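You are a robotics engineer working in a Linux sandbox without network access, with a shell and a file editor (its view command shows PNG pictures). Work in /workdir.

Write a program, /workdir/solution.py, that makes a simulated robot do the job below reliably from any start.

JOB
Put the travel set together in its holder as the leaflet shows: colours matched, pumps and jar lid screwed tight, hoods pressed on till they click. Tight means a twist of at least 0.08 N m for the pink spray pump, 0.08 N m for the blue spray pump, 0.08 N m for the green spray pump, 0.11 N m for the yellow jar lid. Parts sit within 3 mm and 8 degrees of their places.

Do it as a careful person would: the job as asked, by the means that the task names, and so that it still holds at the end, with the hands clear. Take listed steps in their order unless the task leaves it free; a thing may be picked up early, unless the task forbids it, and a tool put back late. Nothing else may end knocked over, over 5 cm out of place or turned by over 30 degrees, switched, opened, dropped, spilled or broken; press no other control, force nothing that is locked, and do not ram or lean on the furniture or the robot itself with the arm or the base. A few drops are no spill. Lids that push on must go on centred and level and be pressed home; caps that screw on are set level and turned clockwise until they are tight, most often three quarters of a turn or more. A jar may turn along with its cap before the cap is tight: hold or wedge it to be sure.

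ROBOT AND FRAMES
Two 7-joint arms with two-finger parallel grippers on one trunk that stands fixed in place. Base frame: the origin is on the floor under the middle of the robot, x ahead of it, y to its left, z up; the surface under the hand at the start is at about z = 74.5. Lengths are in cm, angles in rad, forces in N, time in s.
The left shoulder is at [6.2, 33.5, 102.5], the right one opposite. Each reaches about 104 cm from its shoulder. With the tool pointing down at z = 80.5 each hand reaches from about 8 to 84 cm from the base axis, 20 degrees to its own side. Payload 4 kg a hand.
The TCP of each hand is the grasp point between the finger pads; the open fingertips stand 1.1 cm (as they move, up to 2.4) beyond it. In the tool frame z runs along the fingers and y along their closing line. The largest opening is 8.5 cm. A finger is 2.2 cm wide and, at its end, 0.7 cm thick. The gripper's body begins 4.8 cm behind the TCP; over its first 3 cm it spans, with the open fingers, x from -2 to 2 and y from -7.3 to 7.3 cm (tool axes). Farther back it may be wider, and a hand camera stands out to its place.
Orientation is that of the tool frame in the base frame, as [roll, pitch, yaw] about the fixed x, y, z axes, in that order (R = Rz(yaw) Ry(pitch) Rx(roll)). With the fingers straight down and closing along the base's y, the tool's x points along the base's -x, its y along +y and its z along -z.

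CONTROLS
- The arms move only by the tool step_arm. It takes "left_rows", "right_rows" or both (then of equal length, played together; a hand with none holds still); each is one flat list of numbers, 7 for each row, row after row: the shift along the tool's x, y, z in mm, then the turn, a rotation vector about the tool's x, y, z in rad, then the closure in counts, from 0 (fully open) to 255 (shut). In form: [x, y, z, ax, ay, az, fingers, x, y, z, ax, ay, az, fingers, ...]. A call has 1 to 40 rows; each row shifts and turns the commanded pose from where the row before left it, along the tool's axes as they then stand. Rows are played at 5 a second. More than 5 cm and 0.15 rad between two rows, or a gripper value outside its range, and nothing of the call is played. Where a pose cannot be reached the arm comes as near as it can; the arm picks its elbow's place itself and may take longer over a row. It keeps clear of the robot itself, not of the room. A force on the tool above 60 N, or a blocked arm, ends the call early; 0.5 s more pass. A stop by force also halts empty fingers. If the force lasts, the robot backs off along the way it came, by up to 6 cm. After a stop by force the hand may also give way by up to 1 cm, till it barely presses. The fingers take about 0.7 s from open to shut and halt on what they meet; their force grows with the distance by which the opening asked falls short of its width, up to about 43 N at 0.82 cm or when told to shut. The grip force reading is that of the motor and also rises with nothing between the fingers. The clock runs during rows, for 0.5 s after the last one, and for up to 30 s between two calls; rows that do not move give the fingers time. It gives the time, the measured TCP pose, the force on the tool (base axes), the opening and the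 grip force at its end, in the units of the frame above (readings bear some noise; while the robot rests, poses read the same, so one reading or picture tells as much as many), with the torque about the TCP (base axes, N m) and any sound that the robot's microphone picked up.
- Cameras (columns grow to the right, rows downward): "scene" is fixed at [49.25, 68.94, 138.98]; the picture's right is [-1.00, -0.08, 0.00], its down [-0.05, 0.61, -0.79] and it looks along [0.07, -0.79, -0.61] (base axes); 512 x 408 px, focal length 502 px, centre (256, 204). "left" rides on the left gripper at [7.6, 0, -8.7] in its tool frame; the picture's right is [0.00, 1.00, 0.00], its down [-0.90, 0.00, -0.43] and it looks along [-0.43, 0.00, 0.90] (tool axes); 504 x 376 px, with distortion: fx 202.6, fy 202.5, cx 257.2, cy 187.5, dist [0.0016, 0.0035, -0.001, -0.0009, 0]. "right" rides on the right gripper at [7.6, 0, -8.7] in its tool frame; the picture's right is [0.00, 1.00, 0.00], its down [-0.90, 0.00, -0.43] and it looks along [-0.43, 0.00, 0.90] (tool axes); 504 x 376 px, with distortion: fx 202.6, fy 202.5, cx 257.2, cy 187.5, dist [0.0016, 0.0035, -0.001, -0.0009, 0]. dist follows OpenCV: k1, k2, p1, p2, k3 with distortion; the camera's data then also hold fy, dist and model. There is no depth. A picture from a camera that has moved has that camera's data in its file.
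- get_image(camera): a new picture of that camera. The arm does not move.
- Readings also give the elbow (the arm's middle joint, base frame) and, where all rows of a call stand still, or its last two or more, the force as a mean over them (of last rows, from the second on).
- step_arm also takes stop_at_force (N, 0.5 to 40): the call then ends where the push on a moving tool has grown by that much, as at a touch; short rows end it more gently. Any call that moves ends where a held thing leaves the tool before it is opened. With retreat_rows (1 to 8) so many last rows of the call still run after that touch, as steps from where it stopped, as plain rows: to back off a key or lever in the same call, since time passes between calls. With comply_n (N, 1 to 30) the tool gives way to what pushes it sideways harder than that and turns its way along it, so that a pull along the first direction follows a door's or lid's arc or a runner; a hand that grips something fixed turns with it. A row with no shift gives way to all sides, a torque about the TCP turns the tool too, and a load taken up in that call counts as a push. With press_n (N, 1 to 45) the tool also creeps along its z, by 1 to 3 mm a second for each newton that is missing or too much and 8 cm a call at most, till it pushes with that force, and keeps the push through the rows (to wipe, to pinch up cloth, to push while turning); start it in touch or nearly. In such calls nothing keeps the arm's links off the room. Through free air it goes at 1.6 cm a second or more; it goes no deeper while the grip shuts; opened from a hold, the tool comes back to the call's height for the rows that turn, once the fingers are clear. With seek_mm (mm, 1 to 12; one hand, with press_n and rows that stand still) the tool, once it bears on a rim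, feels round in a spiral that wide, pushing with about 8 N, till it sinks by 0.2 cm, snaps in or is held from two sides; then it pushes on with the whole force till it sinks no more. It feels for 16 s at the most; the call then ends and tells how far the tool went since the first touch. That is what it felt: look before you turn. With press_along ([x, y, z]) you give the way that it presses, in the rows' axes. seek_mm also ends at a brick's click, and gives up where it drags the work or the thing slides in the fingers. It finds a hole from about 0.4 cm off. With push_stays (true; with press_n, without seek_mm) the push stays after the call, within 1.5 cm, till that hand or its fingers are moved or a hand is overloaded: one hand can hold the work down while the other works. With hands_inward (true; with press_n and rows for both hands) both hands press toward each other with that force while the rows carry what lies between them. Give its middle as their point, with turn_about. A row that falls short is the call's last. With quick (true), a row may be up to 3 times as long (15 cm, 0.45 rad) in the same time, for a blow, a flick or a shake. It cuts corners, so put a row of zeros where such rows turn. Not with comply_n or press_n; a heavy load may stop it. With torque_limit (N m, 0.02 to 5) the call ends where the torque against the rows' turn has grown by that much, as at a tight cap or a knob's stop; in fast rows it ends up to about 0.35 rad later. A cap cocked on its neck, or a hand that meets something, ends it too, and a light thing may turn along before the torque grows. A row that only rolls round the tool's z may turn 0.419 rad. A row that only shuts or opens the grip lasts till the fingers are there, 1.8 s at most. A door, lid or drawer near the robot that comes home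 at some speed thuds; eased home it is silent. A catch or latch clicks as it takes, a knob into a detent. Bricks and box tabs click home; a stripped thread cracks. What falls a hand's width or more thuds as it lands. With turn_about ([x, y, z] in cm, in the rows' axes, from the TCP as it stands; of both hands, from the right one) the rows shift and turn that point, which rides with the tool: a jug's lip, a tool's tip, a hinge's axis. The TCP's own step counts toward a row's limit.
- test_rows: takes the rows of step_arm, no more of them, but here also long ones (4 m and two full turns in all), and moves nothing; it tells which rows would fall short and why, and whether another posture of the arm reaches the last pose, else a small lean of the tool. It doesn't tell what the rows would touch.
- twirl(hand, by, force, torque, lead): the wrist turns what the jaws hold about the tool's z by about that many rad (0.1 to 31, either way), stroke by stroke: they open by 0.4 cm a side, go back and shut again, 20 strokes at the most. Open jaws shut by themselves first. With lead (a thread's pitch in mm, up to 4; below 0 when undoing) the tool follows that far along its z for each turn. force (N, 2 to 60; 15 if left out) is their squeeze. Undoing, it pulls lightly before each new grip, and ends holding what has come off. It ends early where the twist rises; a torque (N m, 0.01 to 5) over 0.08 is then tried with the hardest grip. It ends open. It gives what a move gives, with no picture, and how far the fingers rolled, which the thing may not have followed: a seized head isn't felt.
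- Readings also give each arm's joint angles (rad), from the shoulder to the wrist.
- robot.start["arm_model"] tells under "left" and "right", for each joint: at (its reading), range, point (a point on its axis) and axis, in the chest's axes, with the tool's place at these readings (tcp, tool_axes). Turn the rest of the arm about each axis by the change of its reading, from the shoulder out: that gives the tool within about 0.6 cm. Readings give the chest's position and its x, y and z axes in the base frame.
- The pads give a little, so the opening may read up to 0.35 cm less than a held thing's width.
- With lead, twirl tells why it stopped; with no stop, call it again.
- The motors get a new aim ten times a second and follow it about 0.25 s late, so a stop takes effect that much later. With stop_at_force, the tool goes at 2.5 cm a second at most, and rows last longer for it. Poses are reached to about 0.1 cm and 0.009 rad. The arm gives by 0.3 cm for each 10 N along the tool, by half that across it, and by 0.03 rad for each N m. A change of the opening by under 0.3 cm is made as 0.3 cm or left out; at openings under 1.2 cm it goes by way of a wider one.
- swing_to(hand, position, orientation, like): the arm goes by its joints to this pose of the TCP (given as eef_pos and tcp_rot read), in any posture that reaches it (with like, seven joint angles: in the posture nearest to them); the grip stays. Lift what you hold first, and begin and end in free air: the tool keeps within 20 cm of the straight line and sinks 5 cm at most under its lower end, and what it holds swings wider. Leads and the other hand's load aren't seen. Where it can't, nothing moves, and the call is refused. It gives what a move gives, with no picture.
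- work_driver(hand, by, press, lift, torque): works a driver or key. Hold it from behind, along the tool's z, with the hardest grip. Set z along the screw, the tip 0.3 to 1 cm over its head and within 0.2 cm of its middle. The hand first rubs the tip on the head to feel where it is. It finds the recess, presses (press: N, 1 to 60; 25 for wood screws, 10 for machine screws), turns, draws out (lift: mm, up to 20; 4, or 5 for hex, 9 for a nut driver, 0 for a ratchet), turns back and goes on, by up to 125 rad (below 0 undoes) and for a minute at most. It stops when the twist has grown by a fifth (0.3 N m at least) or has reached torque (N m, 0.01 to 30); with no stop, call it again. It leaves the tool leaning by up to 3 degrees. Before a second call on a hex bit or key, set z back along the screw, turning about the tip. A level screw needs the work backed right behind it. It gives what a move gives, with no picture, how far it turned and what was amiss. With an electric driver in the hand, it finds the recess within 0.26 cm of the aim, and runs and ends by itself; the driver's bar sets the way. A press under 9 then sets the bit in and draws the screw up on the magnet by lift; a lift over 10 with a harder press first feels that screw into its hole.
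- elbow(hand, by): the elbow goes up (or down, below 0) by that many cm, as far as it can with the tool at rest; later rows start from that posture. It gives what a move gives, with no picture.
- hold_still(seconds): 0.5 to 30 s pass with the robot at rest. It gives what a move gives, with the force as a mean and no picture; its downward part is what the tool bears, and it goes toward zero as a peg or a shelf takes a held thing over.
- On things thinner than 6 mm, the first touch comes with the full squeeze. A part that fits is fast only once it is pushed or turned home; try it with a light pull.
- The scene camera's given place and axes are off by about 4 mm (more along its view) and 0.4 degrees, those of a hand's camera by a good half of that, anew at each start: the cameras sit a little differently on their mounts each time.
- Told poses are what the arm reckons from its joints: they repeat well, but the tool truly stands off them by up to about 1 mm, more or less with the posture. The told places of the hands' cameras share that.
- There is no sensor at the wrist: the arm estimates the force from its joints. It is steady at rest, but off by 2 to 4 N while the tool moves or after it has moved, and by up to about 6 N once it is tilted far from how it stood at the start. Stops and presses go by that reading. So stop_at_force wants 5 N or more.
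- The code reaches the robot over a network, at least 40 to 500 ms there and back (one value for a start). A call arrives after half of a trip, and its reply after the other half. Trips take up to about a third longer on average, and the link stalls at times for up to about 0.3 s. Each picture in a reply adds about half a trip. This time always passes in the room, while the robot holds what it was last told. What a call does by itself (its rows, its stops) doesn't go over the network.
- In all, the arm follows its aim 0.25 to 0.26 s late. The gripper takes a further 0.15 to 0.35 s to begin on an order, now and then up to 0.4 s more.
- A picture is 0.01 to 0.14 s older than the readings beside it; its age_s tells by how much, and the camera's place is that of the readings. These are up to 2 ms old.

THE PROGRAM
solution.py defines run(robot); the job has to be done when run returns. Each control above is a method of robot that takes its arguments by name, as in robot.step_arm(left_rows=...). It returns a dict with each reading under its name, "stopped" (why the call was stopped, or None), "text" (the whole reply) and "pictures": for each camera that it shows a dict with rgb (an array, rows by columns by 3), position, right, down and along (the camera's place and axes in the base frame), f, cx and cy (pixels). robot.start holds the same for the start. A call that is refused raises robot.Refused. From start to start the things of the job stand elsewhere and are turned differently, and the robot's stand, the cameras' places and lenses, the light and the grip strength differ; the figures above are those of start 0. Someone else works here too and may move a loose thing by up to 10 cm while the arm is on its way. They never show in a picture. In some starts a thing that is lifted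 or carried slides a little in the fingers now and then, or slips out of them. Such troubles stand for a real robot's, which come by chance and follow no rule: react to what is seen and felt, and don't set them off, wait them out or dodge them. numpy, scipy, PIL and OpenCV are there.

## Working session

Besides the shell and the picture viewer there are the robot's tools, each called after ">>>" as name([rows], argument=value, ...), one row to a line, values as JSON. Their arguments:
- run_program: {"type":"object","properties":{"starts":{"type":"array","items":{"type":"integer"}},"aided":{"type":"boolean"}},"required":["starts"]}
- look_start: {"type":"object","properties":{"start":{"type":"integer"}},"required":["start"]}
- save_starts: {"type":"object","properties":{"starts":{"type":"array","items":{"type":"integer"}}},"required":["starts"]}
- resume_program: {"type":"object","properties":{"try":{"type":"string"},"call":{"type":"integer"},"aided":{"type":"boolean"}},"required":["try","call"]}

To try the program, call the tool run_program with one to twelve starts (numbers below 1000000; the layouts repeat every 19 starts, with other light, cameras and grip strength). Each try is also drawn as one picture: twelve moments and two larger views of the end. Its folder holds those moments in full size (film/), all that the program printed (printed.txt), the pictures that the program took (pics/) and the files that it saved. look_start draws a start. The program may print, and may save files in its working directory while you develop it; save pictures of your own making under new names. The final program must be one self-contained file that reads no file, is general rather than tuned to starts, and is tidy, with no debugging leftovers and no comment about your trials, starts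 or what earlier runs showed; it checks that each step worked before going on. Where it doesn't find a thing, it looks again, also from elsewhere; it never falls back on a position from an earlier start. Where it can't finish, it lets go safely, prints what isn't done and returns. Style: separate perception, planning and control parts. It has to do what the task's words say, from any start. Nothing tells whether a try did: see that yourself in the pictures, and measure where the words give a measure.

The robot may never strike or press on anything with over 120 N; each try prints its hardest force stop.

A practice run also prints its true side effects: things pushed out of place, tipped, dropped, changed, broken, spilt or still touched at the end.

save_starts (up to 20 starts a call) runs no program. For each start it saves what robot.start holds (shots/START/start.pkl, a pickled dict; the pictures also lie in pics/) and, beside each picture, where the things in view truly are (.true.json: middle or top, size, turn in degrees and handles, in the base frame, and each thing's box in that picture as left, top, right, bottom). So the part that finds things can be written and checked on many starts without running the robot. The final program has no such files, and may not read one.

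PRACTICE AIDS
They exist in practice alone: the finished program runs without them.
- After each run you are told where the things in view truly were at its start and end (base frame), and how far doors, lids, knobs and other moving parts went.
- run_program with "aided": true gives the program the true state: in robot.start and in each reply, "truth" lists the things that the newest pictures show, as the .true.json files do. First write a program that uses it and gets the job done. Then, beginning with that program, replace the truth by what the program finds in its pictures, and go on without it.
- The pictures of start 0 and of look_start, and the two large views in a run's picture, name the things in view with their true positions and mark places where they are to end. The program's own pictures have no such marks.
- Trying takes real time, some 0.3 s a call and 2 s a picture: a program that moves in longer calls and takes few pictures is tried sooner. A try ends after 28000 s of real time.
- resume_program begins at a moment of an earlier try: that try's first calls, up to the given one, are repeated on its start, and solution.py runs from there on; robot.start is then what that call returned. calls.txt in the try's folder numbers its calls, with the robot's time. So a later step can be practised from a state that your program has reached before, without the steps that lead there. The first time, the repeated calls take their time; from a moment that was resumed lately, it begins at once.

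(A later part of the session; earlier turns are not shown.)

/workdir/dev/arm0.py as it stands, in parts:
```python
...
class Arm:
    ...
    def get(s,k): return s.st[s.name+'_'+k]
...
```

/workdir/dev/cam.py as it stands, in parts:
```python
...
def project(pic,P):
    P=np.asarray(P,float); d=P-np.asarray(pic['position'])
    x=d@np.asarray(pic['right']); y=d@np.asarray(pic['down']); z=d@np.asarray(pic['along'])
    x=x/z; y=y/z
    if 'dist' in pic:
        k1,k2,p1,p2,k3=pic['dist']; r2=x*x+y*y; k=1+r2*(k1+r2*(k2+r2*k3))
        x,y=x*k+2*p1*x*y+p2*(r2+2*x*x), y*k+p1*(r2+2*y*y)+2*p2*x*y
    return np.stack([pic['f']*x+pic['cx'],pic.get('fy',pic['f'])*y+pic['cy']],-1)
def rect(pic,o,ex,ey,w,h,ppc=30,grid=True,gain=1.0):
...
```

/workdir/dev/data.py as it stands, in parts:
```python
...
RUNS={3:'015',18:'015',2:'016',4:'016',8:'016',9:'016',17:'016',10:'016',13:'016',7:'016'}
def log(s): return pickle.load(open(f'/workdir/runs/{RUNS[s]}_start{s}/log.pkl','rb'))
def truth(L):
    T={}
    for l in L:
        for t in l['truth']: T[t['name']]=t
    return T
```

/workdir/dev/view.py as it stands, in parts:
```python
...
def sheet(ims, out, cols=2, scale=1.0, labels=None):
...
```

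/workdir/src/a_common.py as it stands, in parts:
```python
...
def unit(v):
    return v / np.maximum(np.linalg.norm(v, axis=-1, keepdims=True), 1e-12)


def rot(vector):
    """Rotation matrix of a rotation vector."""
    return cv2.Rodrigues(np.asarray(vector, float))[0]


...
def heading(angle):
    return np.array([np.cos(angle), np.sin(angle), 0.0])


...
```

```bash
cd /workdir && cat dev/arm0.py dev/collect.py dev/view.py dev/cam.py dev/data.py dev/mk.sh
```

```text
import pickle, time
def cnt(gap): return int(np.clip(round((8.5-gap)*30),0,255))
def tipz(gap): return -3.3+np.sqrt(5.75**2-(gap/2-0.57)**2)
LOG=[]
class Arm:
    def __init__(s,robot,name,state):
        s.r=robot; s.name=name; s.st=state; s.g=state.get('g_'+name,0)
        st=robot.start
        if 'arm_model' not in st: st=pickle.load(open('/workdir/shots/%d/start.pkl'%START,'rb'))
        s.kin=Kinematics(st['arm_model'][name],Pose(np.array(st['chest axes']).T,st['chest position']))
        if s.get('gripper_force')>20: s.g=255
        else: s.g=cnt(s.get('finger_gap'))
    def get(s,k): return s.st[s.name+'_'+k]
    @property
    def pose(s): return Pose(Rotation.from_euler('xyz',s.get('tcp_rot')).as_matrix(),s.get('eef_pos'))
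    @property
    def q(s): return np.array(s.get('joint angles'))
    def call(s,name,**kw):
        r=getattr(s.r,name)(**kw); s.st.update(r); return r
    def play(s,poses,**kw):
        rows=[]; cur=s.pose
        for P in poses:
            rows+=[float(v) for v in list(cur.local(P.p)*10)+list(rotvec(cur.R.T@P.R))+[s.g]]; cur=P
        for i in range(0,len(rows),280):
            r=s.call('step_arm',**{s.name+'_rows':rows[i:i+280]},**kw)
            if r['stopped'] or any('reach' in k for k in r): s.show(r,'STOP'); break
        return r
    def line(s,P,step=3.5,astep=0.13,**kw):
        c=s.pose; d,a=c.gap_to(P); n=int(max(1,np.ceil(d/step),np.ceil(a/astep)))
        return s.play([c.toward(P,(i+1)/n) for i in range(n)]+([] if kw else [P]),**kw)
    def travel(s,P,zmin=0,quick=False):
        sol=s.kin.solve(P)
        if sol is None: print('UNREACHABLE',s.name,P.p); return None
        q0,q1=s.q,sol[0]; c=s.pose
        tw=0; prev=s.kin.forward(q0)
        for t in np.linspace(0,1,25)[1:]:
            W=s.kin.forward(q0+(q1-q0)*t); tw+=rotvec(prev.R.T@W.R)[2]; prev=W
        sw=rotvec(turn_onto(c.axis,P.axis)); t0=rotvec((rot(sw)@c.R).T@P.R)[2]
        tw=t0+2*np.pi*np.round((tw-t0)/(2*np.pi))
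        way=[]
        for t in np.linspace(0,1,150):
            W=Pose(rot(sw*t)@c.R@rot(Z*tw*t),c.p+(P.p-c.p)*t); W.p[2]=max(W.p[2],zmin); way.append(W)
        way=[c.toward(way[0],t) for t in np.linspace(0,1,30)]+way+[way[-1].toward(P,t) for t in np.linspace(0,1,30)]
        out=[]; last=c; k=2.2 if quick else 1
        for a,b in zip(way,way[1:]):
            d,an=last.gap_to(b)
            if d>4.5*k or an>0.145*k: out.append(a); last=a
        r=s.play(out+[P,P],**({'quick':True} if quick else {}))
        d,a=s.pose.gap_to(P)
        if d>0.5 or a>0.03:
            print('travel short',s.name,round(d,2),round(a,3),s.q,np.round(q1,2))
            s.line(s.pose.shifted(Z*max(0,98-s.pose.p[2])))
            H=P.shifted(Z*max(0,98-P.p[2]))
            try:
                r=s.call('swing_to',hand=s.name,position=[float(v) for v in H.p],orientation=[float(v) for v in Rotation.from_matrix(P.R).as_euler('xyz')],like=[float(v) for v in q1])
                s.line(P)
            except s.r.Refused as e: print('refused',e)
        return r
    def grip(s,gap):
        s.g=cnt(gap); return s.call('step_arm',**{s.name+'_rows':[0,0,0,0,0,0,s.g]})
    def pic(s,tag='',cam=None):
        cam=cam or s.name
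        r=s.r.get_image(camera=cam)
        LOG.append(dict(tag=tag,cam=cam,pic=r['pictures'][cam],truth=r.get('truth'),read={k:v for k,v in s.st.items() if k not in('pictures','truth','text','arm_model')}))
        return r
    def show(s,r,tag=''):
        h=s.name
        extra={k[:40]:str(v)[:150] for k,v in r.items() if not k.startswith(('left_','right_','chest')) and k not in('text','truth','pictures','clock','stopped') and 'joints allow' not in k and v is not None}
        print(tag,'t',r['clock'],'p',r[h+'_eef_pos'],'F',r[h+'_force'],'Tz',r[h+'_torque'][2],'gap',r[h+'_finger_gap'],'gf',r[h+'_gripper_force'],extra or '')
    def tru(s,*keys,r=None,tag=''):
        r=r or s.pic(tag)
        for t in r['truth']:
            if any(all(k in t['name'].split() for k in kk.split()) for kk in keys): print('   T',t['name'],*[v for k,v in t.items() if k not in('size','box','name','foot_top_z')])
def arms(robot):
    st=dict(robot.start); return Arm(robot,'left',st),Arm(robot,'right',st)
def save(): pickle.dump(LOG,open('log.pkl','wb'))
def D(yaw,p,lean=0): return Pose(pointing_down(np.radians(yaw),np.radians(lean)),p)
def leanR(u,n,th):
    z=u*np.cos(th)-n*np.sin(th); x=u*np.sin(th)+n*np.cos(th); return np.column_stack([x,np.cross(z,x),z])
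def views(A,c,z,tag,n=3,out=6,step=110):
    """n views round a target with a vertical tool, ordered for little wrist travel"""
    best=None
    for y0 in range(0,360,15):
        for sg in(1,-1):
            Ps=[];cost=0;q=A.q
            for i in range(n):
                y=np.radians(y0+sg*step*i); got=None
                for o,ln in((out,0),(2,0),(-1,0),(12,12),(-2,-15),(8,-15)):
                    P=Pose(pointing_down(y,np.radians(ln)),np.r_[c[:2],z]+o*heading(y)); sol=A.kin.solve(P)
                    if sol and P.p[0]<72: got=sol; cost+=abs(o-out)*0.3+abs(ln)*0.1; break
                if not got: cost=None; break
                cost+=abs(got[0][6]-q[6])+got[1]; q=got[0]; Ps.append(P)
            if cost is not None and(best is None or cost<best[0]): best=(cost,Ps)
    if best is None: print('no views',tag,A.name); return False
    for P in best[1]: A.travel(P,quick=True); A.pic(tag)
    return True
def run(robot):
    L,R=arms(robot); t0=time.time()
    for A,s in((L,1),(R,-1)): A.travel(D(180,[40,s*42,102]),quick=True)
    for A,s in((L,1),(R,-1)):
        for y,p in((180,[40,s*42,102]),(180+s*20,[43,s*16,102]),(-s*90,[54,s*4,102]),(0,[58,s*32,102])):
            A.travel(D(y,p),quick=True); A.pic('survey')
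        A.travel(D(0,[40,s*45,102]),quick=True)
    print('survey',L.st['clock'],time.time()-t0)
    T={}
    for l in LOG:
        for t in l['truth']: T[t['name']]=t
    for A,s,names in((L,1,['bottle','jar','lid']),(R,-1,['pump','hood'])):
        c=np.array(T['travel set holder']['centre']); c[:2]+=4*unit(A.kin.shoulder-c)[:2]
        views(A,c,88.5,'travel set holder',n=4,out=3,step=80)
        for n,t in sorted(T.items(),key=lambda e:abs(e[1]['centre'][1])):
            if n.split()[-1] in names: views(A,np.array(t['centre']),88,n)
        A.pic('again'); A.travel(D(0,[40,s*45,102]),quick=True)
    print('end',L.st['clock'],time.time()-t0)
    save()
import sys, pickle, numpy as np, cv2
from PIL import Image
def sheet(ims, out, cols=2, scale=1.0, labels=None):
    ims=[cv2.resize(np.ascontiguousarray(i),None,fx=scale,fy=scale,interpolation=cv2.INTER_CUBIC if scale>=1 else cv2.INTER_AREA) if scale!=1 else i.copy() for i in ims]
    H=max(i.shape[0] for i in ims); W=max(i.shape[1] for i in ims)
    rows=(len(ims)+cols-1)//cols
    S=np.zeros((rows*H,cols*W,3),np.uint8)
    for k,i in enumerate(ims):
        if i.ndim==2: i=np.dstack([i]*3)
        i=np.ascontiguousarray(i)
        if labels: cv2.putText(i,str(labels[k]),(3,14),cv2.FONT_HERSHEY_SIMPLEX,0.45,(255,255,0),1,cv2.LINE_AA)
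        S[k//cols*H:k//cols*H+i.shape[0],k%cols*W:k%cols*W+i.shape[1]]=i
    Image.fromarray(S).save(out)
def load(p): return np.array(Image.open(p).convert('RGB'))
if __name__=='__main__':
    out=sys.argv[1]; cols=int(sys.argv[2]); sc=float(sys.argv[3])
    sheet([load(p) for p in sys.argv[4:]],out,cols,sc,[p.split('/')[-1] for p in sys.argv[4:]])
import numpy as np, cv2
def project(pic,P):
    P=np.asarray(P,float); d=P-np.asarray(pic['position'])
    x=d@np.asarray(pic['right']); y=d@np.asarray(pic['down']); z=d@np.asarray(pic['along'])
    x=x/z; y=y/z
    if 'dist' in pic:
        k1,k2,p1,p2,k3=pic['dist']; r2=x*x+y*y; k=1+r2*(k1+r2*(k2+r2*k3))
        x,y=x*k+2*p1*x*y+p2*(r2+2*x*x), y*k+p1*(r2+2*y*y)+2*p2*x*y
    return np.stack([pic['f']*x+pic['cx'],pic.get('fy',pic['f'])*y+pic['cy']],-1)
def rect(pic,o,ex,ey,w,h,ppc=30,grid=True,gain=1.0):
    X,Y=np.meshgrid((np.arange(int(w*ppc))+.5)/ppc-w/2,h/2-(np.arange(int(h*ppc))+.5)/ppc)
    P=np.asarray(o,float)+X[...,None]*np.asarray(ex,float)+Y[...,None]*np.asarray(ey,float)
    uv=project(pic,P).astype(np.float32)
    im=cv2.remap(pic['rgb'],uv[...,0],uv[...,1],cv2.INTER_CUBIC)
    im=np.clip(im*gain,0,255).astype(np.uint8)
    if grid:
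        for i in range(-int(w/2),int(w/2)+1):
            for j in range(-int(h/2),int(h/2)+1):
                cv2.circle(im,(int((i+w/2)*ppc),int((h/2-j)*ppc)),2 if (i%5==0 and j%5==0) else 1,(255,0,0),-1)
    return im
import pickle, glob
RUNS={3:'015',18:'015',2:'016',4:'016',8:'016',9:'016',17:'016',10:'016',13:'016',7:'016'}
def log(s): return pickle.load(open(f'/workdir/runs/{RUNS[s]}_start{s}/log.pkl','rb'))
def truth(L):
    T={}
    for l in L:
        for t in l['truth']: T[t['name']]=t
    return T
#!/bin/bash
# usage: mk.sh exp.py
cd /workdir; cat src/a_common.py src/d1_kin.py dev/arm0.py $1 > solution.py
```

```bash
cd /workdir && cat > /tmp/a.py <<'E'
import sys; sys.path.insert(0,'dev')
from data import *; from view import *
L=log(2)
print([ (l['tag'][:12],l['cam'][0]) for l in L])
print(L[0]['pic'].keys(), L[0]['read'].keys())
for t in truth(L).values(): print(t)
sheet([l['pic']['rgb'] for l in L[:8]],'tmp/a.png',cols=3)
E
python3 /tmp/a.py
```

```text
[('survey', 'l'), ('survey', 'l'), ('survey', 'l'), ('survey', 'l'), ('survey', 'r'), ('survey', 'r'), ('survey', 'r'), ('survey', 'r'), ('travel set h', 'l'), ('travel set h', 'l'), ('travel set h', 'l'), ('travel set h', 'l'), ('pink travel ', 'l'), ('pink travel ', 'l'), ('pink travel ', 'l'), ('blue travel ', 'l'), ('blue travel ', 'l'), ('blue travel ', 'l'), ('yellow trave', 'l'), ('yellow trave', 'l'), ('yellow trave', 'l'), ('green travel', 'l'), ('green travel', 'l'), ('green travel', 'l'), ('yellow jar l', 'l'), ('yellow jar l', 'l'), ('yellow jar l', 'l'), ('again', 'l'), ('travel set h', 'r'), ('travel set h', 'r'), ('travel set h', 'r'), ('travel set h', 'r'), ('green pump h', 'r'), ('green pump h', 'r'), ('green pump h', 'r'), ('pink spray p', 'r'), ('pink spray p', 'r'), ('pink spray p', 'r'),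 ('blue pump ho', 'r'), ('blue pump ho', 'r'), ('blue pump ho', 'r'), ('green spray ', 'r'), ('green spray ', 'r'), ('green spray ', 'r'), ('blue spray p', 'r'), ('blue spray p', 'r'), ('blue spray p', 'r'), ('pink pump ho', 'r'), ('pink pump ho', 'r'), ('pink pump ho', 'r'), ('again', 'r')]
dict_keys(['position', 'right', 'down', 'along', 'f', 'cx', 'cy', 'fy', 'dist', 'model', 'age_s', 'rgb']) dict_keys(['stopped', 'clock', 'left_eef_pos', 'left_tcp_rot', 'left_force', 'left_torque', 'left_finger_gap', 'left_gripper_force', 'left_joint angles', 'left_elbow', 'right_eef_pos', 'right_tcp_rot', 'right_force', 'right_torque', 'right_finger_gap', 'right_gripper_force', 'right_joint angles', 'right_elbow', 'chest position', 'chest axes', "left joints allow a turn about the tool's z of", "right joints allow a turn about the tool's z of"])
{'name': 'travel set holder', 'centre': [52.4, 4.0, 75.8], 'size': [23.2, 6.8, 2.6], 'yaw': -1.0, 'tilt': 0, 'foot_top_z': [74.5, 77.1]}
{'name': 'pink travel bottle', 'centre': [58.7, 12.4, 76.1], 'size': [3.2, 3.2, 8.4], 'yaw': -145.0, 'tilt': 90, 'foot_top_z': [74.5, 77.7]}
{'name': 'blue travel bottle', 'centre': [38.1, 20.8, 78.7], 'size': [3.2, 3.2, 8.4], 'yaw': 153.0, 'tilt': 0, 'foot_top_z': [74.5, 82.9]}
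{'name': 'green travel bottle', 'centre': [32.6, 35.4, 78.7], 'size': [3.2, 3.2, 8.4], 'yaw': -146.0, 'tilt': 0, 'foot_top_z': [74.5, 82.9]}
{'name': 'yellow travel jar', 'centre': [52.2, 22.8, 77.4], 'size': [4.0, 4.0, 4.3], 'yaw': 30.0, 'tilt': 0, 'foot_top_z': [75.3, 79.6]}
{'name': 'pink spray pump', 'centre': [33.8, -21.7, 75.8], 'size': [2.6, 2.6, 9.7], 'yaw': -29.0, 'tilt': 90, 'foot_top_z': [74.5, 77.1]}
{'name': 'pink pump hood', 'centre': [33.3, -39.7, 75.8], 'size': [2.4, 2.4, 2.6], 'yaw': -47.0, 'tilt': 0, 'foot_top_z': [74.5, 77.1]}
{'name': 'blue spray pump', 'centre': [56.3, -36.1, 75.8], 'size': [2.6, 2.6, 9.7], 'yaw': 178.0, 'tilt': 90, 'foot_top_z': [74.5, 77.1]}
{'name': 'blue pump hood', 'centre': [46.7, -29.6, 76.6], 'size': [2.4, 2.4, 2.6], 'yaw': 104.0, 'tilt': 0, 'foot_top_z': [75.3, 77.9]}
{'name': 'green spray pump', 'centre': [30.2, -32.2, 75.8], 'size': [2.6, 2.6, 9.7], 'yaw': 16.0, 'tilt': 90, 'foot_top_z': [74.0, 77.6]}
{'name': 'green pump hood', 'centre': [50.6, -13.8, 75.7], 'size': [2.4, 2.4, 2.6], 'yaw': 177.0, 'tilt': 90, 'foot_top_z': [74.0, 77.3]}
{'name': 'yellow jar lid', 'centre': [44.2, 36.8, 75.7], 'size': [4.2, 4.2, 1.3], 'yaw': 10.0, 'tilt': 18, 'foot_top_z': [74.3, 77.1]}
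{'name': 'pump rack', 'centre': [47.4, -26.5, 78.2], 'size': [21.0, 19.0, 7.4], 'yaw': -86.0, 'tilt': 0, 'foot_top_z': [74.5, 81.9]}
{'name': 'bottle board', 'centre': [51.1, 27.0, 74.9], 'size': [22.0, 18.0, 0.8], 'yaw': -65.0, 'tilt': 0, 'foot_top_z': [74.5, 75.3]}
{'name': 'teal face towel', 'centre': [66.5, -54.0, 76.5], 'corners': [[53.1, -55.6, 76.9], [72.7, -63.8, 75.9], [79.6, -48.2, 75.3], [59.5, -45.6, 76.6]], 'top_z': 80.8, 'own_corners': [[72.7, -63.8, 75.9], [59.8, -54.0, 74.8], [59.3, -55.2, 78.6], [76.9, -44.8, 74.8]], 'lies_open': 0.32}
{'name': 'travel set leaflet', 'centre': [83.2, -2.9, 87.8], 'size': [42.0, 19.3, 26.5], 'yaw': -79.0, 'tilt': 0, 'foot_top_z': [74.5, 101.0]}
```

View /workdir/tmp/a.png

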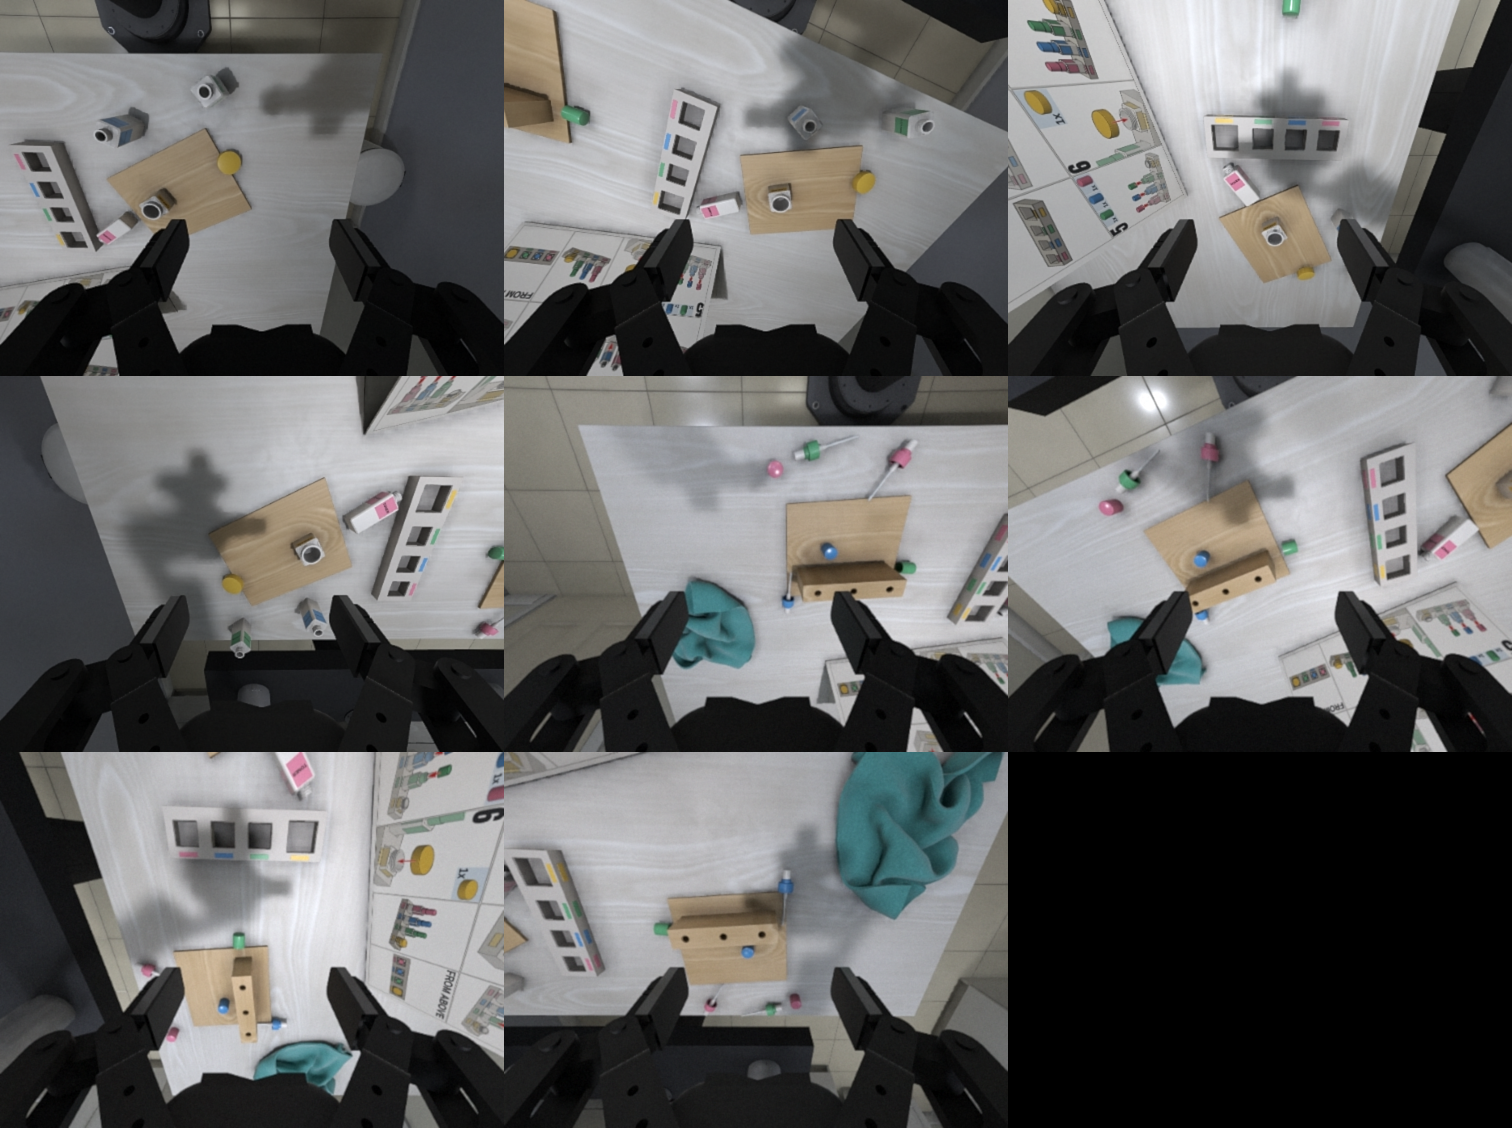

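View /workdir/start0/pics/000_scene.png

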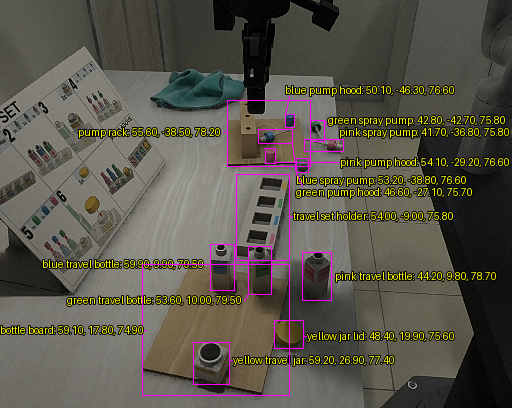

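```bash
cd /workdir && cat > /tmp/a.py <<'E'
import sys; sys.path.insert(0,'dev')
from data import *; from view import *; from cam import *
ims=[];lab=[]
for s in (2,17,9,18):
    L=log(s); T=truth(L)
    seen={}
    for l in L:
        if l['tag'] in T and 'holder' not in l['tag']:
            seen[l['tag']]=seen.get(l['tag'],0)+1
            if seen[l['tag']]!=2: continue
            uv=project(l['pic'],T[l['tag']]['centre']).astype(int)
            im=np.pad(l['pic']['rgb'],((100,100),(100,100),(0,0)))
            ims.append(im[uv[1]+100-62:uv[1]+100+62,uv[0]+100-62:uv[0]+100+62]); lab.append(f"{s} {l['tag'].split()[0]} {l['tag'].split()[-1]}")
sheet(ims,'tmp/a.png',cols=8,scale=1.6,labels=lab)
E
python3 /tmp/a.py
```

```text
(no output)
```

View /workdir/tmp/a.png

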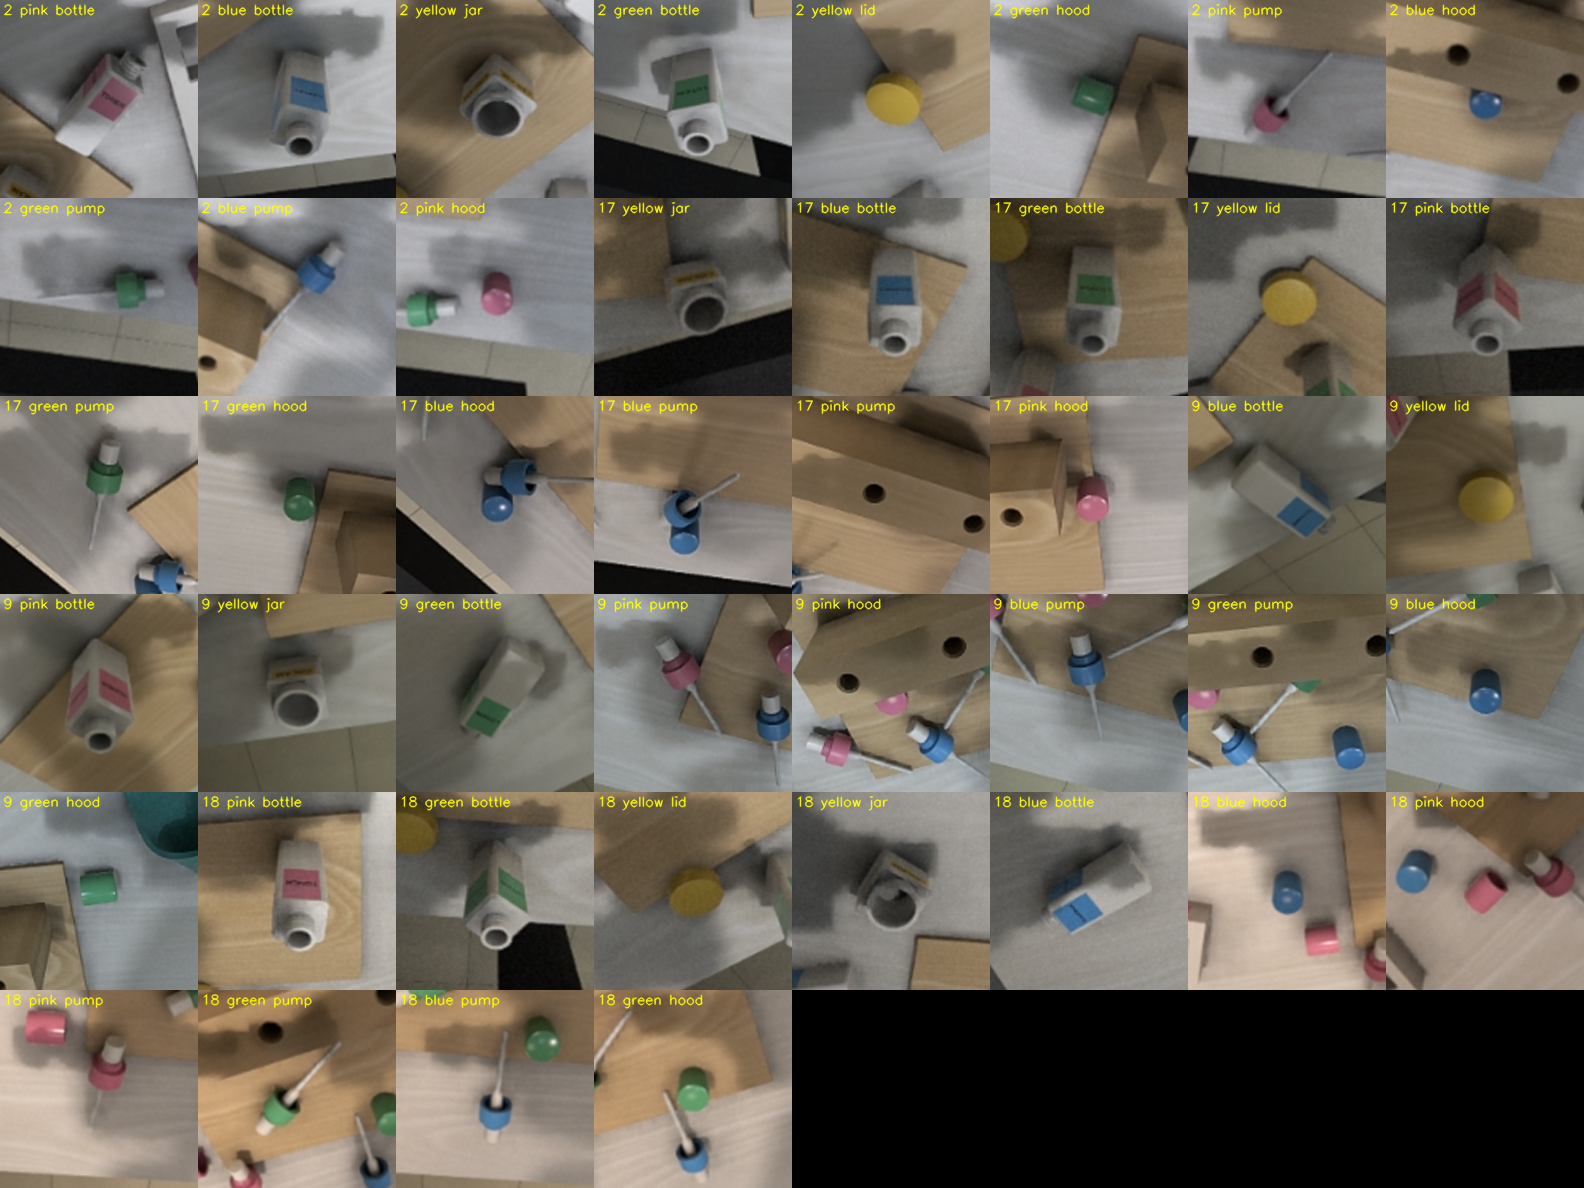

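```bash
cd /workdir
cat > /tmp/a.py <<'E'
import sys; sys.path.insert(0,'dev')
from data import *; from view import *; from cam import *
import matplotlib
E
python3 /tmp/a.py 2>&1 | tail -1
cat > /tmp/a.py <<'E'
import sys; sys.path.insert(0,'dev')
from data import *; from view import *; from cam import *
def grey(rgb):
    a=rgb[:230:4,::4].reshape(-1,3).astype(float)+1
    lum=a.mean(1); a=a[(lum>60)&(a.max(1)<250)]
    c=np.log(a/a.mean(1,keepdims=True)); m=np.zeros(3)
    for r in (0.3,0.15,0.08,0.05,0.05):
        k=np.linalg.norm(c-m,axis=1)<r
        m=np.median(c[k],0)
    return np.exp(m)
ims=[];lab=[]
for s in RUNS:
    L=log(s)
    for cam in('left','right'):
        G=np.array([grey(l['pic']['rgb']) for l in L if l['cam']==cam])
        g=np.median(G,0)
        print(s,cam,g.round(3),np.abs(G-g).max(0).round(3),np.round(L[[l['cam'] for l in L].index(cam)]['pic']['dist'],3), round(L[[l['cam'] for l in L].index(cam)]['pic']['f']))
        H=np.zeros((300,300))
        for l in L:
            if l['cam']!=cam: continue
            a=cv2.GaussianBlur(l['pic']['rgb'][:230].astype(np.float32),(0,0),0.8)/g
            a=a.reshape(-1,3); a=a[a.max(1)>35]
            x=(a[:,0]-a[:,1])/np.sqrt(2)/a.sum(1)*3; y=(a[:,0]+a[:,1]-2*a[:,2])/np.sqrt(6)/a.sum(1)*3
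            H+=np.histogram2d(-y,x,300,[[-1.5,1.5],[-1.5,1.5]])[0]
        im=cv2.applyColorMap(np.clip(np.log1p(H)*40,0,255).astype(np.uint8),cv2.COLORMAP_INFERNO)[...,::-1].copy()
        for r in(25,50,100): cv2.circle(im,(150,150),r,(80,80,80),1)
        ims.append(im); lab.append(f'{s} {cam}')
sheet(ims,'tmp/a.png',cols=5,labels=lab)
E
python3 /tmp/a.py
```

```text
ModuleNotFoundError: No module named 'matplotlib'
3 left [0.995 1.008 0.997] [0.005 0.005 0.01 ] [ 0.002  0.004 -0.001 -0.001  0.   ] 203
3 right [1.003 1.003 0.995] [0.036 0.019 0.057] [ 0.002  0.004 -0.001 -0.001  0.   ] 203
18 left [1.028 1.006 0.967] [0.005 0.002 0.006] [ 0.002  0.004 -0.001 -0.001  0.   ] 203
18 right [1.094 0.996 0.91 ] [0.054 0.021 0.076] [ 0.002  0.004 -0.001 -0.001  0.   ] 203
2 left [0.993 0.998 1.009] [0.004 0.002 0.003] [ 0.002  0.004 -0.001 -0.001  0.   ] 203
2 right [0.993 0.995 1.014] [0.009 0.002 0.008] [ 0.002  0.004 -0.001 -0.001  0.   ] 203
4 left [0.916 1.022 1.062] [0.006 0.004 0.006] [ 0.002  0.004 -0.001 -0.001  0.   ] 203
4 right [0.954 1.002 1.045] [0.048 0.022 0.071] [ 0.002  0.004 -0.001 -0.001  0.   ] 203
8 left [1.048 0.996 0.955] [0.008 0.001 0.008] [ 0.002  0.004 -0.001 -0.001  0.   ] 203
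8 right [1.082 0.991 0.928] [0.048 0.021 0.071] [ 0.002  0.004 -0.001 -0.001  0.   ] 203
9 left [1.017 1.016 0.967] [0.084 0.031 0.114] [ 0.002  0.004 -0.001 -0.001  0.   ] 203
9 right [0.973 1.008 1.019] [0.067 0.038 0.105] [ 0.002  0.004 -0.001 -0.001  0.   ] 203
17 left [1.019 1.007 0.974] [0.007 0.003 0.011] [ 0.002  0.004 -0.001 -0.001  0.   ] 203
17 right [1.038 1.    0.961] [0.011 0.006 0.015] [ 0.002  0.004 -0.001 -0.001  0.   ] 203
10 left [0.95  1.013 1.037] [0.009 0.004 0.009] [ 0.002  0.004 -0.001 -0.001  0.   ] 203
10 right [0.952 1.004 1.043] [0.046 0.024 0.07 ] [ 0.002  0.004 -0.001 -0.001  0.   ] 203
13 left [1.092 1.    0.907] [0.004 0.002 0.004] [ 0.002  0.004 -0.001 -0.001  0.   ] 203
13 right [1.042 1.002 0.956] [0.007 0.001 0.008] [ 0.002  0.004 -0.001 -0.001  0.   ] 203
7 left [1.008 1.01  0.982] [0.004 0.002 0.005] [ 0.002  0.004 -0.001 -0.001  0.   ] 203
7 right [1.022 0.994 0.983] [0.006 0.003 0.009] [ 0.002  0.004 -0.001 -0.001  0.   ] 203
```

View /workdir/tmp/a.png

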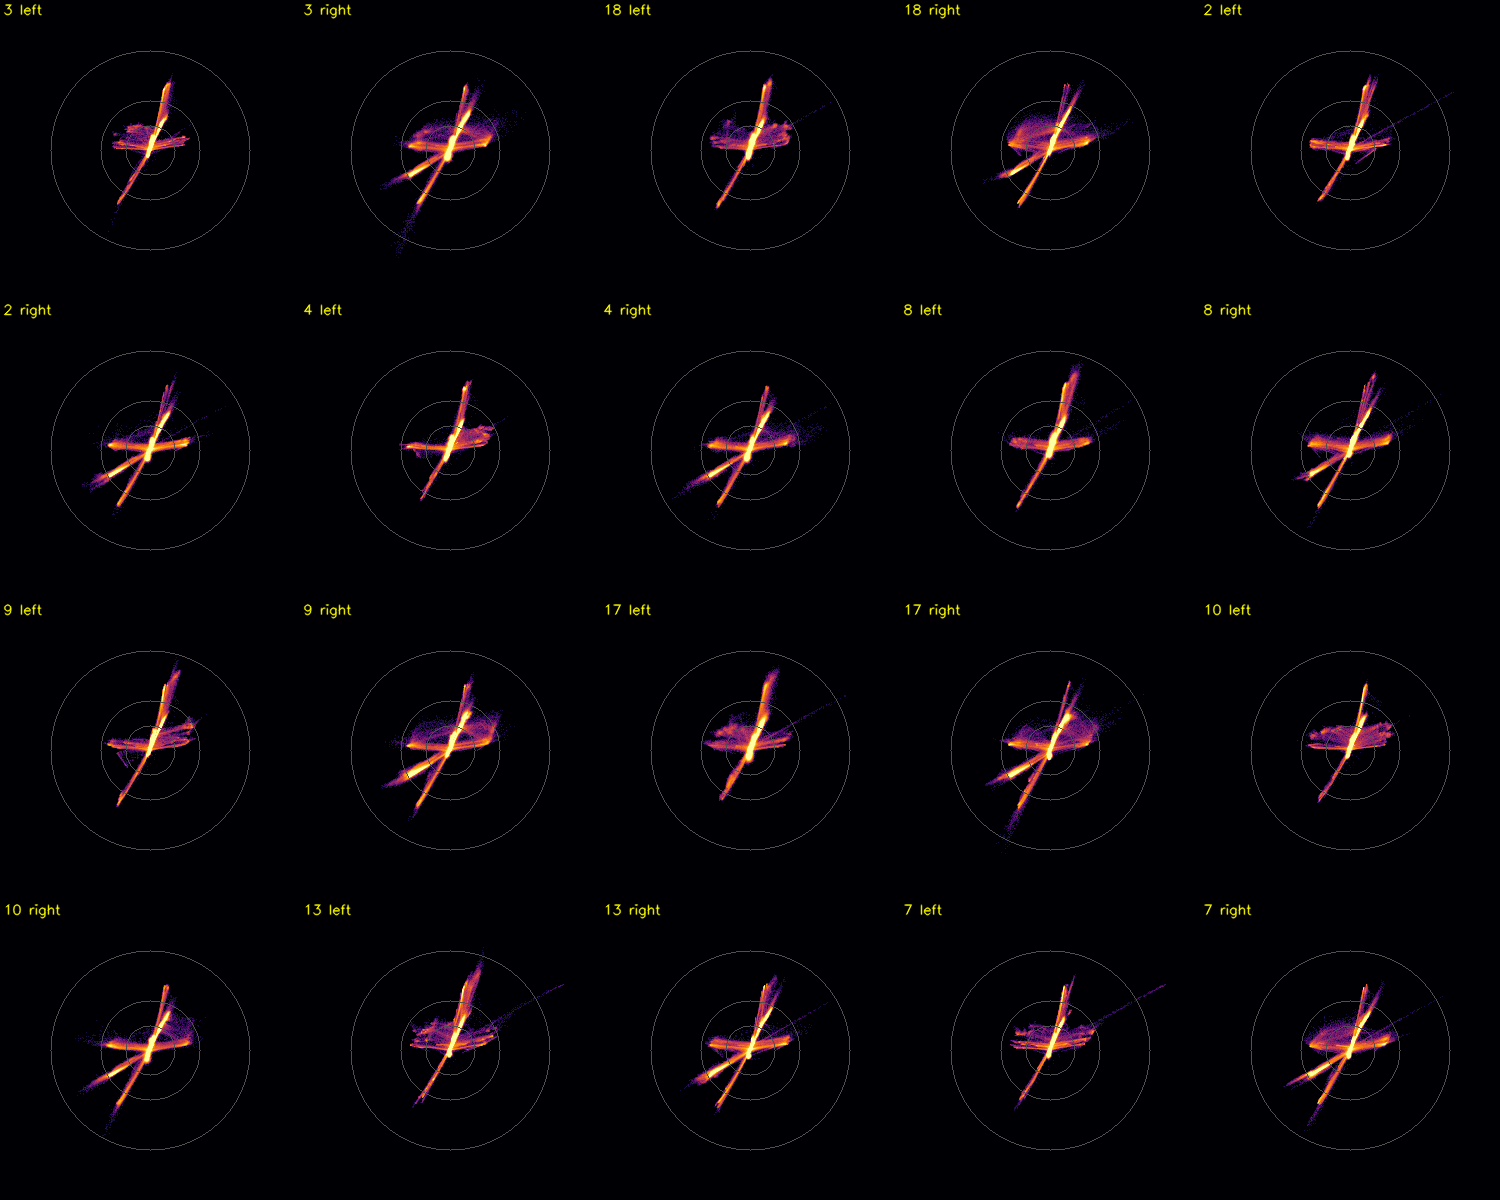

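```bash
cd /workdir && cat > src/b_shapes.py <<'E'
# ======================================================================== shapes of things

NOTHING, WHITE, BLACK, HOLE, PINK, BLUE, GREEN, YELLOW, WOOD, TEAL = range(10)
COLOUR_NAMES = {PINK: "pink", BLUE: "blue", GREEN: "green", YELLOW: "yellow"}
SKIN = 0.01


def box(x, y, z, paint):
    """A box between the given pairs of bounds."""
    bounds = np.array([x, y, z], float)
    return False, bounds.mean(1), np.ptp(bounds, axis=1) / 2, paint


def drum(radius, z, paint, x=0.0, y=0.0):
    """An upright cylinder between two heights."""
    return True, (x, y, np.mean(z)), (radius, radius, np.ptp(z) / 2), paint


def about(middle, size):
    return middle - size / 2, middle + size / 2


def side_labels(width, label, z, paint):
    faces = [about(side * width / 2, SKIN) for side in (-1, 1)]
    return ([box(face, about(0, label), z, paint) for face in faces]
            + [box(about(0, label), face, z, paint) for face in faces])


class Shape:
    """Boxes and cylinders in a thing's own frame. The flat ones are prints and holes on it."""

    def __init__(self, solids):
        self.round, self.centre, self.half, self.paint = map(np.array, zip(*solids))
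        self.flat = self.half.min(1) < SKIN
        self.low, self.high = (self.centre - self.half).min(0), (self.centre + self.half).max(0)
        self.middle = (self.low + self.high) / 2
        self.radius = float(np.linalg.norm(self.high - self.low) / 2)

    def cast(self, origin, rays):
        """How far each unit ray goes till it meets the shape, and the paint that it meets."""
        start, rays = origin - self.centre, np.where(np.abs(rays) < 1e-9, 1e-9, rays)[:, None]
        first, second = (-self.half - start) / rays, (self.half - start) / rays
        enter, leave = np.minimum(first, second).max(2), np.maximum(first, second).min(2)
        if self.round.any():
            a = (rays[..., :2] ** 2).sum(2)
            b = (rays[..., :2] * start[:, :2]).sum(2)
            square = b ** 2 - a * ((start[:, :2] ** 2).sum(1) - self.half[:, 0] ** 2)
            root = np.sqrt(np.maximum(square, 0))
            enter = np.where(self.round, np.maximum(enter, (-b - root) / a), enter)
            leave = np.where(self.round, np.minimum(leave, (-b + root) / a), leave)
        depth = np.where((enter < leave) & (enter > 0), enter, np.inf)
        nearest = depth.min(1)
        return nearest, np.where(np.isfinite(nearest), self.paint[depth.argmin(1)], NOTHING)

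    def distance(self, points):
        """Signed distance of points from the shape."""
        best = np.full(points.shape[:-1], np.inf)
        for i in np.flatnonzero(~self.flat):
            offset = np.abs(points - self.centre[i])
            if self.round[i]:
                offset = np.stack([np.hypot(offset[..., 0], offset[..., 1]), offset[..., 2]], -1)
            over = offset - self.half[i, 3 - offset.shape[-1]:]
            outside = np.sqrt((np.maximum(over, 0) ** 2).sum(-1))
            best = np.minimum(best, outside + np.minimum(over.max(-1), 0))
        return best

    def surface(self, step, chosen):
        """Points on the uncovered faces of the chosen solids, with their outward areas."""
        points, areas = [], []
        for i in np.flatnonzero(chosen):
            half = self.half[i]
            for k, side in itertools.product((2,) if self.round[i] else range(3), (-1, 1)):
                spans = [[side * h] if j == k else spread(h, step) for j, h in enumerate(half)]
                face = np.array(list(itertools.product(*spans)))
                area = 4 * np.prod(np.delete(half, k))
                if self.round[i]:
                    face, area = face[np.hypot(*face[:, :2].T) < half[0]], area * np.pi / 4
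                if area > 0.1:
                    points.append(self.centre[i] + face)
                    areas.append(np.tile(np.eye(3)[k] * side * area / len(face), (len(face), 1)))
            if self.round[i] and not self.flat[i]:
                ring, levels = circle(half[0], step), spread(half[2], step)
                area = 4 * np.pi * half[0] * half[2] / (len(ring) * len(levels))
                points += [self.centre[i] + ring * half[0] + Z * level for level in levels]
                areas += [ring * area] * len(levels)
        points, areas = np.vstack(points), np.vstack(areas)
        bare = self.distance(points + 0.05 * unit(areas)) > 0
        return points[bare], areas[bare]

    def edges(self, step):
        """Points on all sharp edges, and the edges' directions there."""
        points, tangents = [], []
        for is_round, centre, half in zip(self.round, self.centre, self.half):
            ends = [(0,) if h < SKIN else (-h, h) for h in half]
            if is_round and half[0] > 0.45:
                ring = circle(half[0], step)
                points += [centre + ring * half[0] + Z * end for end in ends[2]]
                tangents += [np.cross(Z, ring)] * len(ends[2])
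            for k in () if is_round else np.flatnonzero(half > SKIN):
                pitch = max(step, half[k] / 10)
                spans = [spread(half[k] - 0.1, pitch) if j == k else ends[j] for j in range(3)]
                points.append(centre + np.array(list(itertools.product(*spans))))
                tangents.append(np.tile(np.eye(3)[k], (len(points[-1]), 1)))
        return np.vstack(points), np.vstack(tangents)

    def flanks(self, eye, step):
        """Points on the lines along which the cylinders' sides turn out of sight."""
        points = [np.empty((0, 3))]
        for i in np.flatnonzero(self.round & ~self.flat):
            offset, radius = eye - self.centre[i], self.half[i, 0]
            swing = np.arccos(min(radius / max(np.hypot(*offset[:2]), 1e-6), 1.0))
            for side in (-1, 1):
                foot = self.centre[i] + radius * heading(np.arctan2(offset[1], offset[0]) + side * swing)
                points.append(foot + np.outer(spread(self.half[i, 2], step), Z))
        points = np.vstack(points)
        return points, np.tile(Z, (len(points), 1))


def spread(half, step):
    """Evenly spaced values that fill the range from -half to half."""
    count = max(1, round(2 * half / step))
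    return ((np.arange(count) + 0.5) * 2 / count - 1) * half


def circle(radius, step):
    return np.array([heading(a) for a in spread(np.pi, min(step / radius, 0.8))])


POCKETS = {PINK: -8.6, BLUE: -3.2, GREEN: 2.2, YELLOW: 8.4}
POCKET_FLOOR = 0.5
HOLDER_TOP = 2.6
BOARD_TOP = 0.8


def holder_shape():
    solids = [box(about(0, 23.2), about(0, 6.8), (0, HOLDER_TOP), WHITE)]
    for paint, x in POCKETS.items():
        mouth = 4.3 if paint == YELLOW else 3.5
        solids += [box(about(x, mouth), about(0, mouth), about(HOLDER_TOP, SKIN), HOLE),
                   box(about(x, 2.8), about(-2.8, 0.7), about(HOLDER_TOP, SKIN), paint),
                   box(about(x, 2.8), about(-3.4, SKIN), about(1.3, 1.2), paint)]
    return Shape(solids)


def bottle_shape(paint):
    return Shape([box(about(0, 3.2), about(0, 3.2), (0, 7.1), WHITE), drum(0.9, (7.1, 8.4), WHITE),
                  drum(0.65, about(8.4, SKIN), HOLE)] + side_labels(3.2, 2.7, (3.4, 6.4), paint))


def jar_shape(paint):
    return Shape([box(about(0, 4), about(0, 4), (0, 3.4), WHITE), drum(1.7, (3.4, 4.3), WHITE),
                  drum(1.45, about(4.3, SKIN), HOLE)] + side_labels(4, 3.2, (1.9, 2.9), paint))


def pump_shape(paint):
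    return Shape([drum(1.3, (0, 1.6), paint), drum(0.88, (1.6, 2.2), paint),
                  drum(0.68, (2.2, 3.6), WHITE), drum(0.4, (-1.4, 0), WHITE),
                  drum(0.2, (-6.1, -1.4), WHITE)])


def hood_shape(paint):
    return Shape([drum(1.2, (0, 2.6), paint)])


def lid_shape(paint):
    return Shape([drum(2.1, (0, 1.3), paint)])


def board_shape():
    return Shape([box(about(0, 22), about(0, 18), (0, BOARD_TOP), WOOD)])


def rack_shape():
    return Shape([box(about(0, 21), about(0, 19), (0, BOARD_TOP), WOOD),
                  box(about(0, 17), about(5.5, 3.6), (BOARD_TOP, 7.4), WOOD)]
                 + [drum(0.55, about(7.4, SKIN), HOLE, x, 5.5) for x in (-6, 0, 6)])


def fingertip(gap):
    """How far the fingertips stand beyond the TCP at this opening."""
    return float(np.sqrt(5.75 ** 2 - (gap / 2 - 0.57) ** 2) - 3.3)


def hand_shape(gap):
    """The gripper with its camera and wrist, in the tool frame."""
    tip, pad = fingertip(gap), gap / 2
    solids = [box(about(0, 4), about(0, min(14.6, 12.4 + gap / 2)), (-7.8, -4.8), BLACK),
              drum(4.3, (-14, -6.3), BLACK), drum(4.8, (-30, -14), BLACK),
              box((3, 9.6), about(0, 4.4), (-12.5, -8), BLACK),
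              box((-7, -3), about(0, 4), (-13.5, -8.5), BLACK)]
    for side in (-1, 1):
        solids += [box(about(0, 2.2), (side * pad, side * (pad + 0.8)), (tip - 3.8, tip), BLACK),
                   box(about(0, 2.2), (side * pad, side * (pad + 1.45)), (tip - 3.8, tip - 1.6), BLACK),
                   box(about(0, 3.9), (side * pad, side * (pad + 3.05)), (-5.5, tip - 3.6), BLACK)]
    return Shape(solids)
E
cat > dev/ov.py <<'E'
import sys; sys.path.insert(0,'/workdir/dev')
import glob
def build(*names):
    g={}
    for f in sorted(glob.glob('/workdir/src/*.py')):
        if not names or f.split('/')[-1][0] in names: exec(compile(open(f).read(),f,'exec'),g)
    return g
E
cat > /tmp/a.py <<'E'
import sys; sys.path.insert(0,'dev')
from data import *; from view import *; from cam import *
from ov import *
globals().update(build('a','b'))
L=log(2); T=truth(L)
ims=[]
def face(l,name,o,ex,ey,w,h,ppc):
    t=T[name]; R=rot(Z*np.radians(t['yaw'])); p=np.r_[t['centre'][:2],t['foot_top_z'][0]]
    return rect(l['pic'],p+R@o,R@ex,R@ey,w,h,ppc)
for l in L[8:12]: ims.append(face(l,'travel set holder',np.array([0,0,2.6]),X,Y,26,10,28))
for l in L[8:10]: ims.append(face(l,'travel set holder',np.array([0,-3.4,1]),X,Z,26,10,28))
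for l in (L[7],L[38]): ims.append(face(l,'pump rack',np.array([0,5,7.4]),X,Y,26,10,28))
sheet(ims,'tmp/a.png',cols=2)
E
python3 /tmp/a.py
```

```text
(no output)
```

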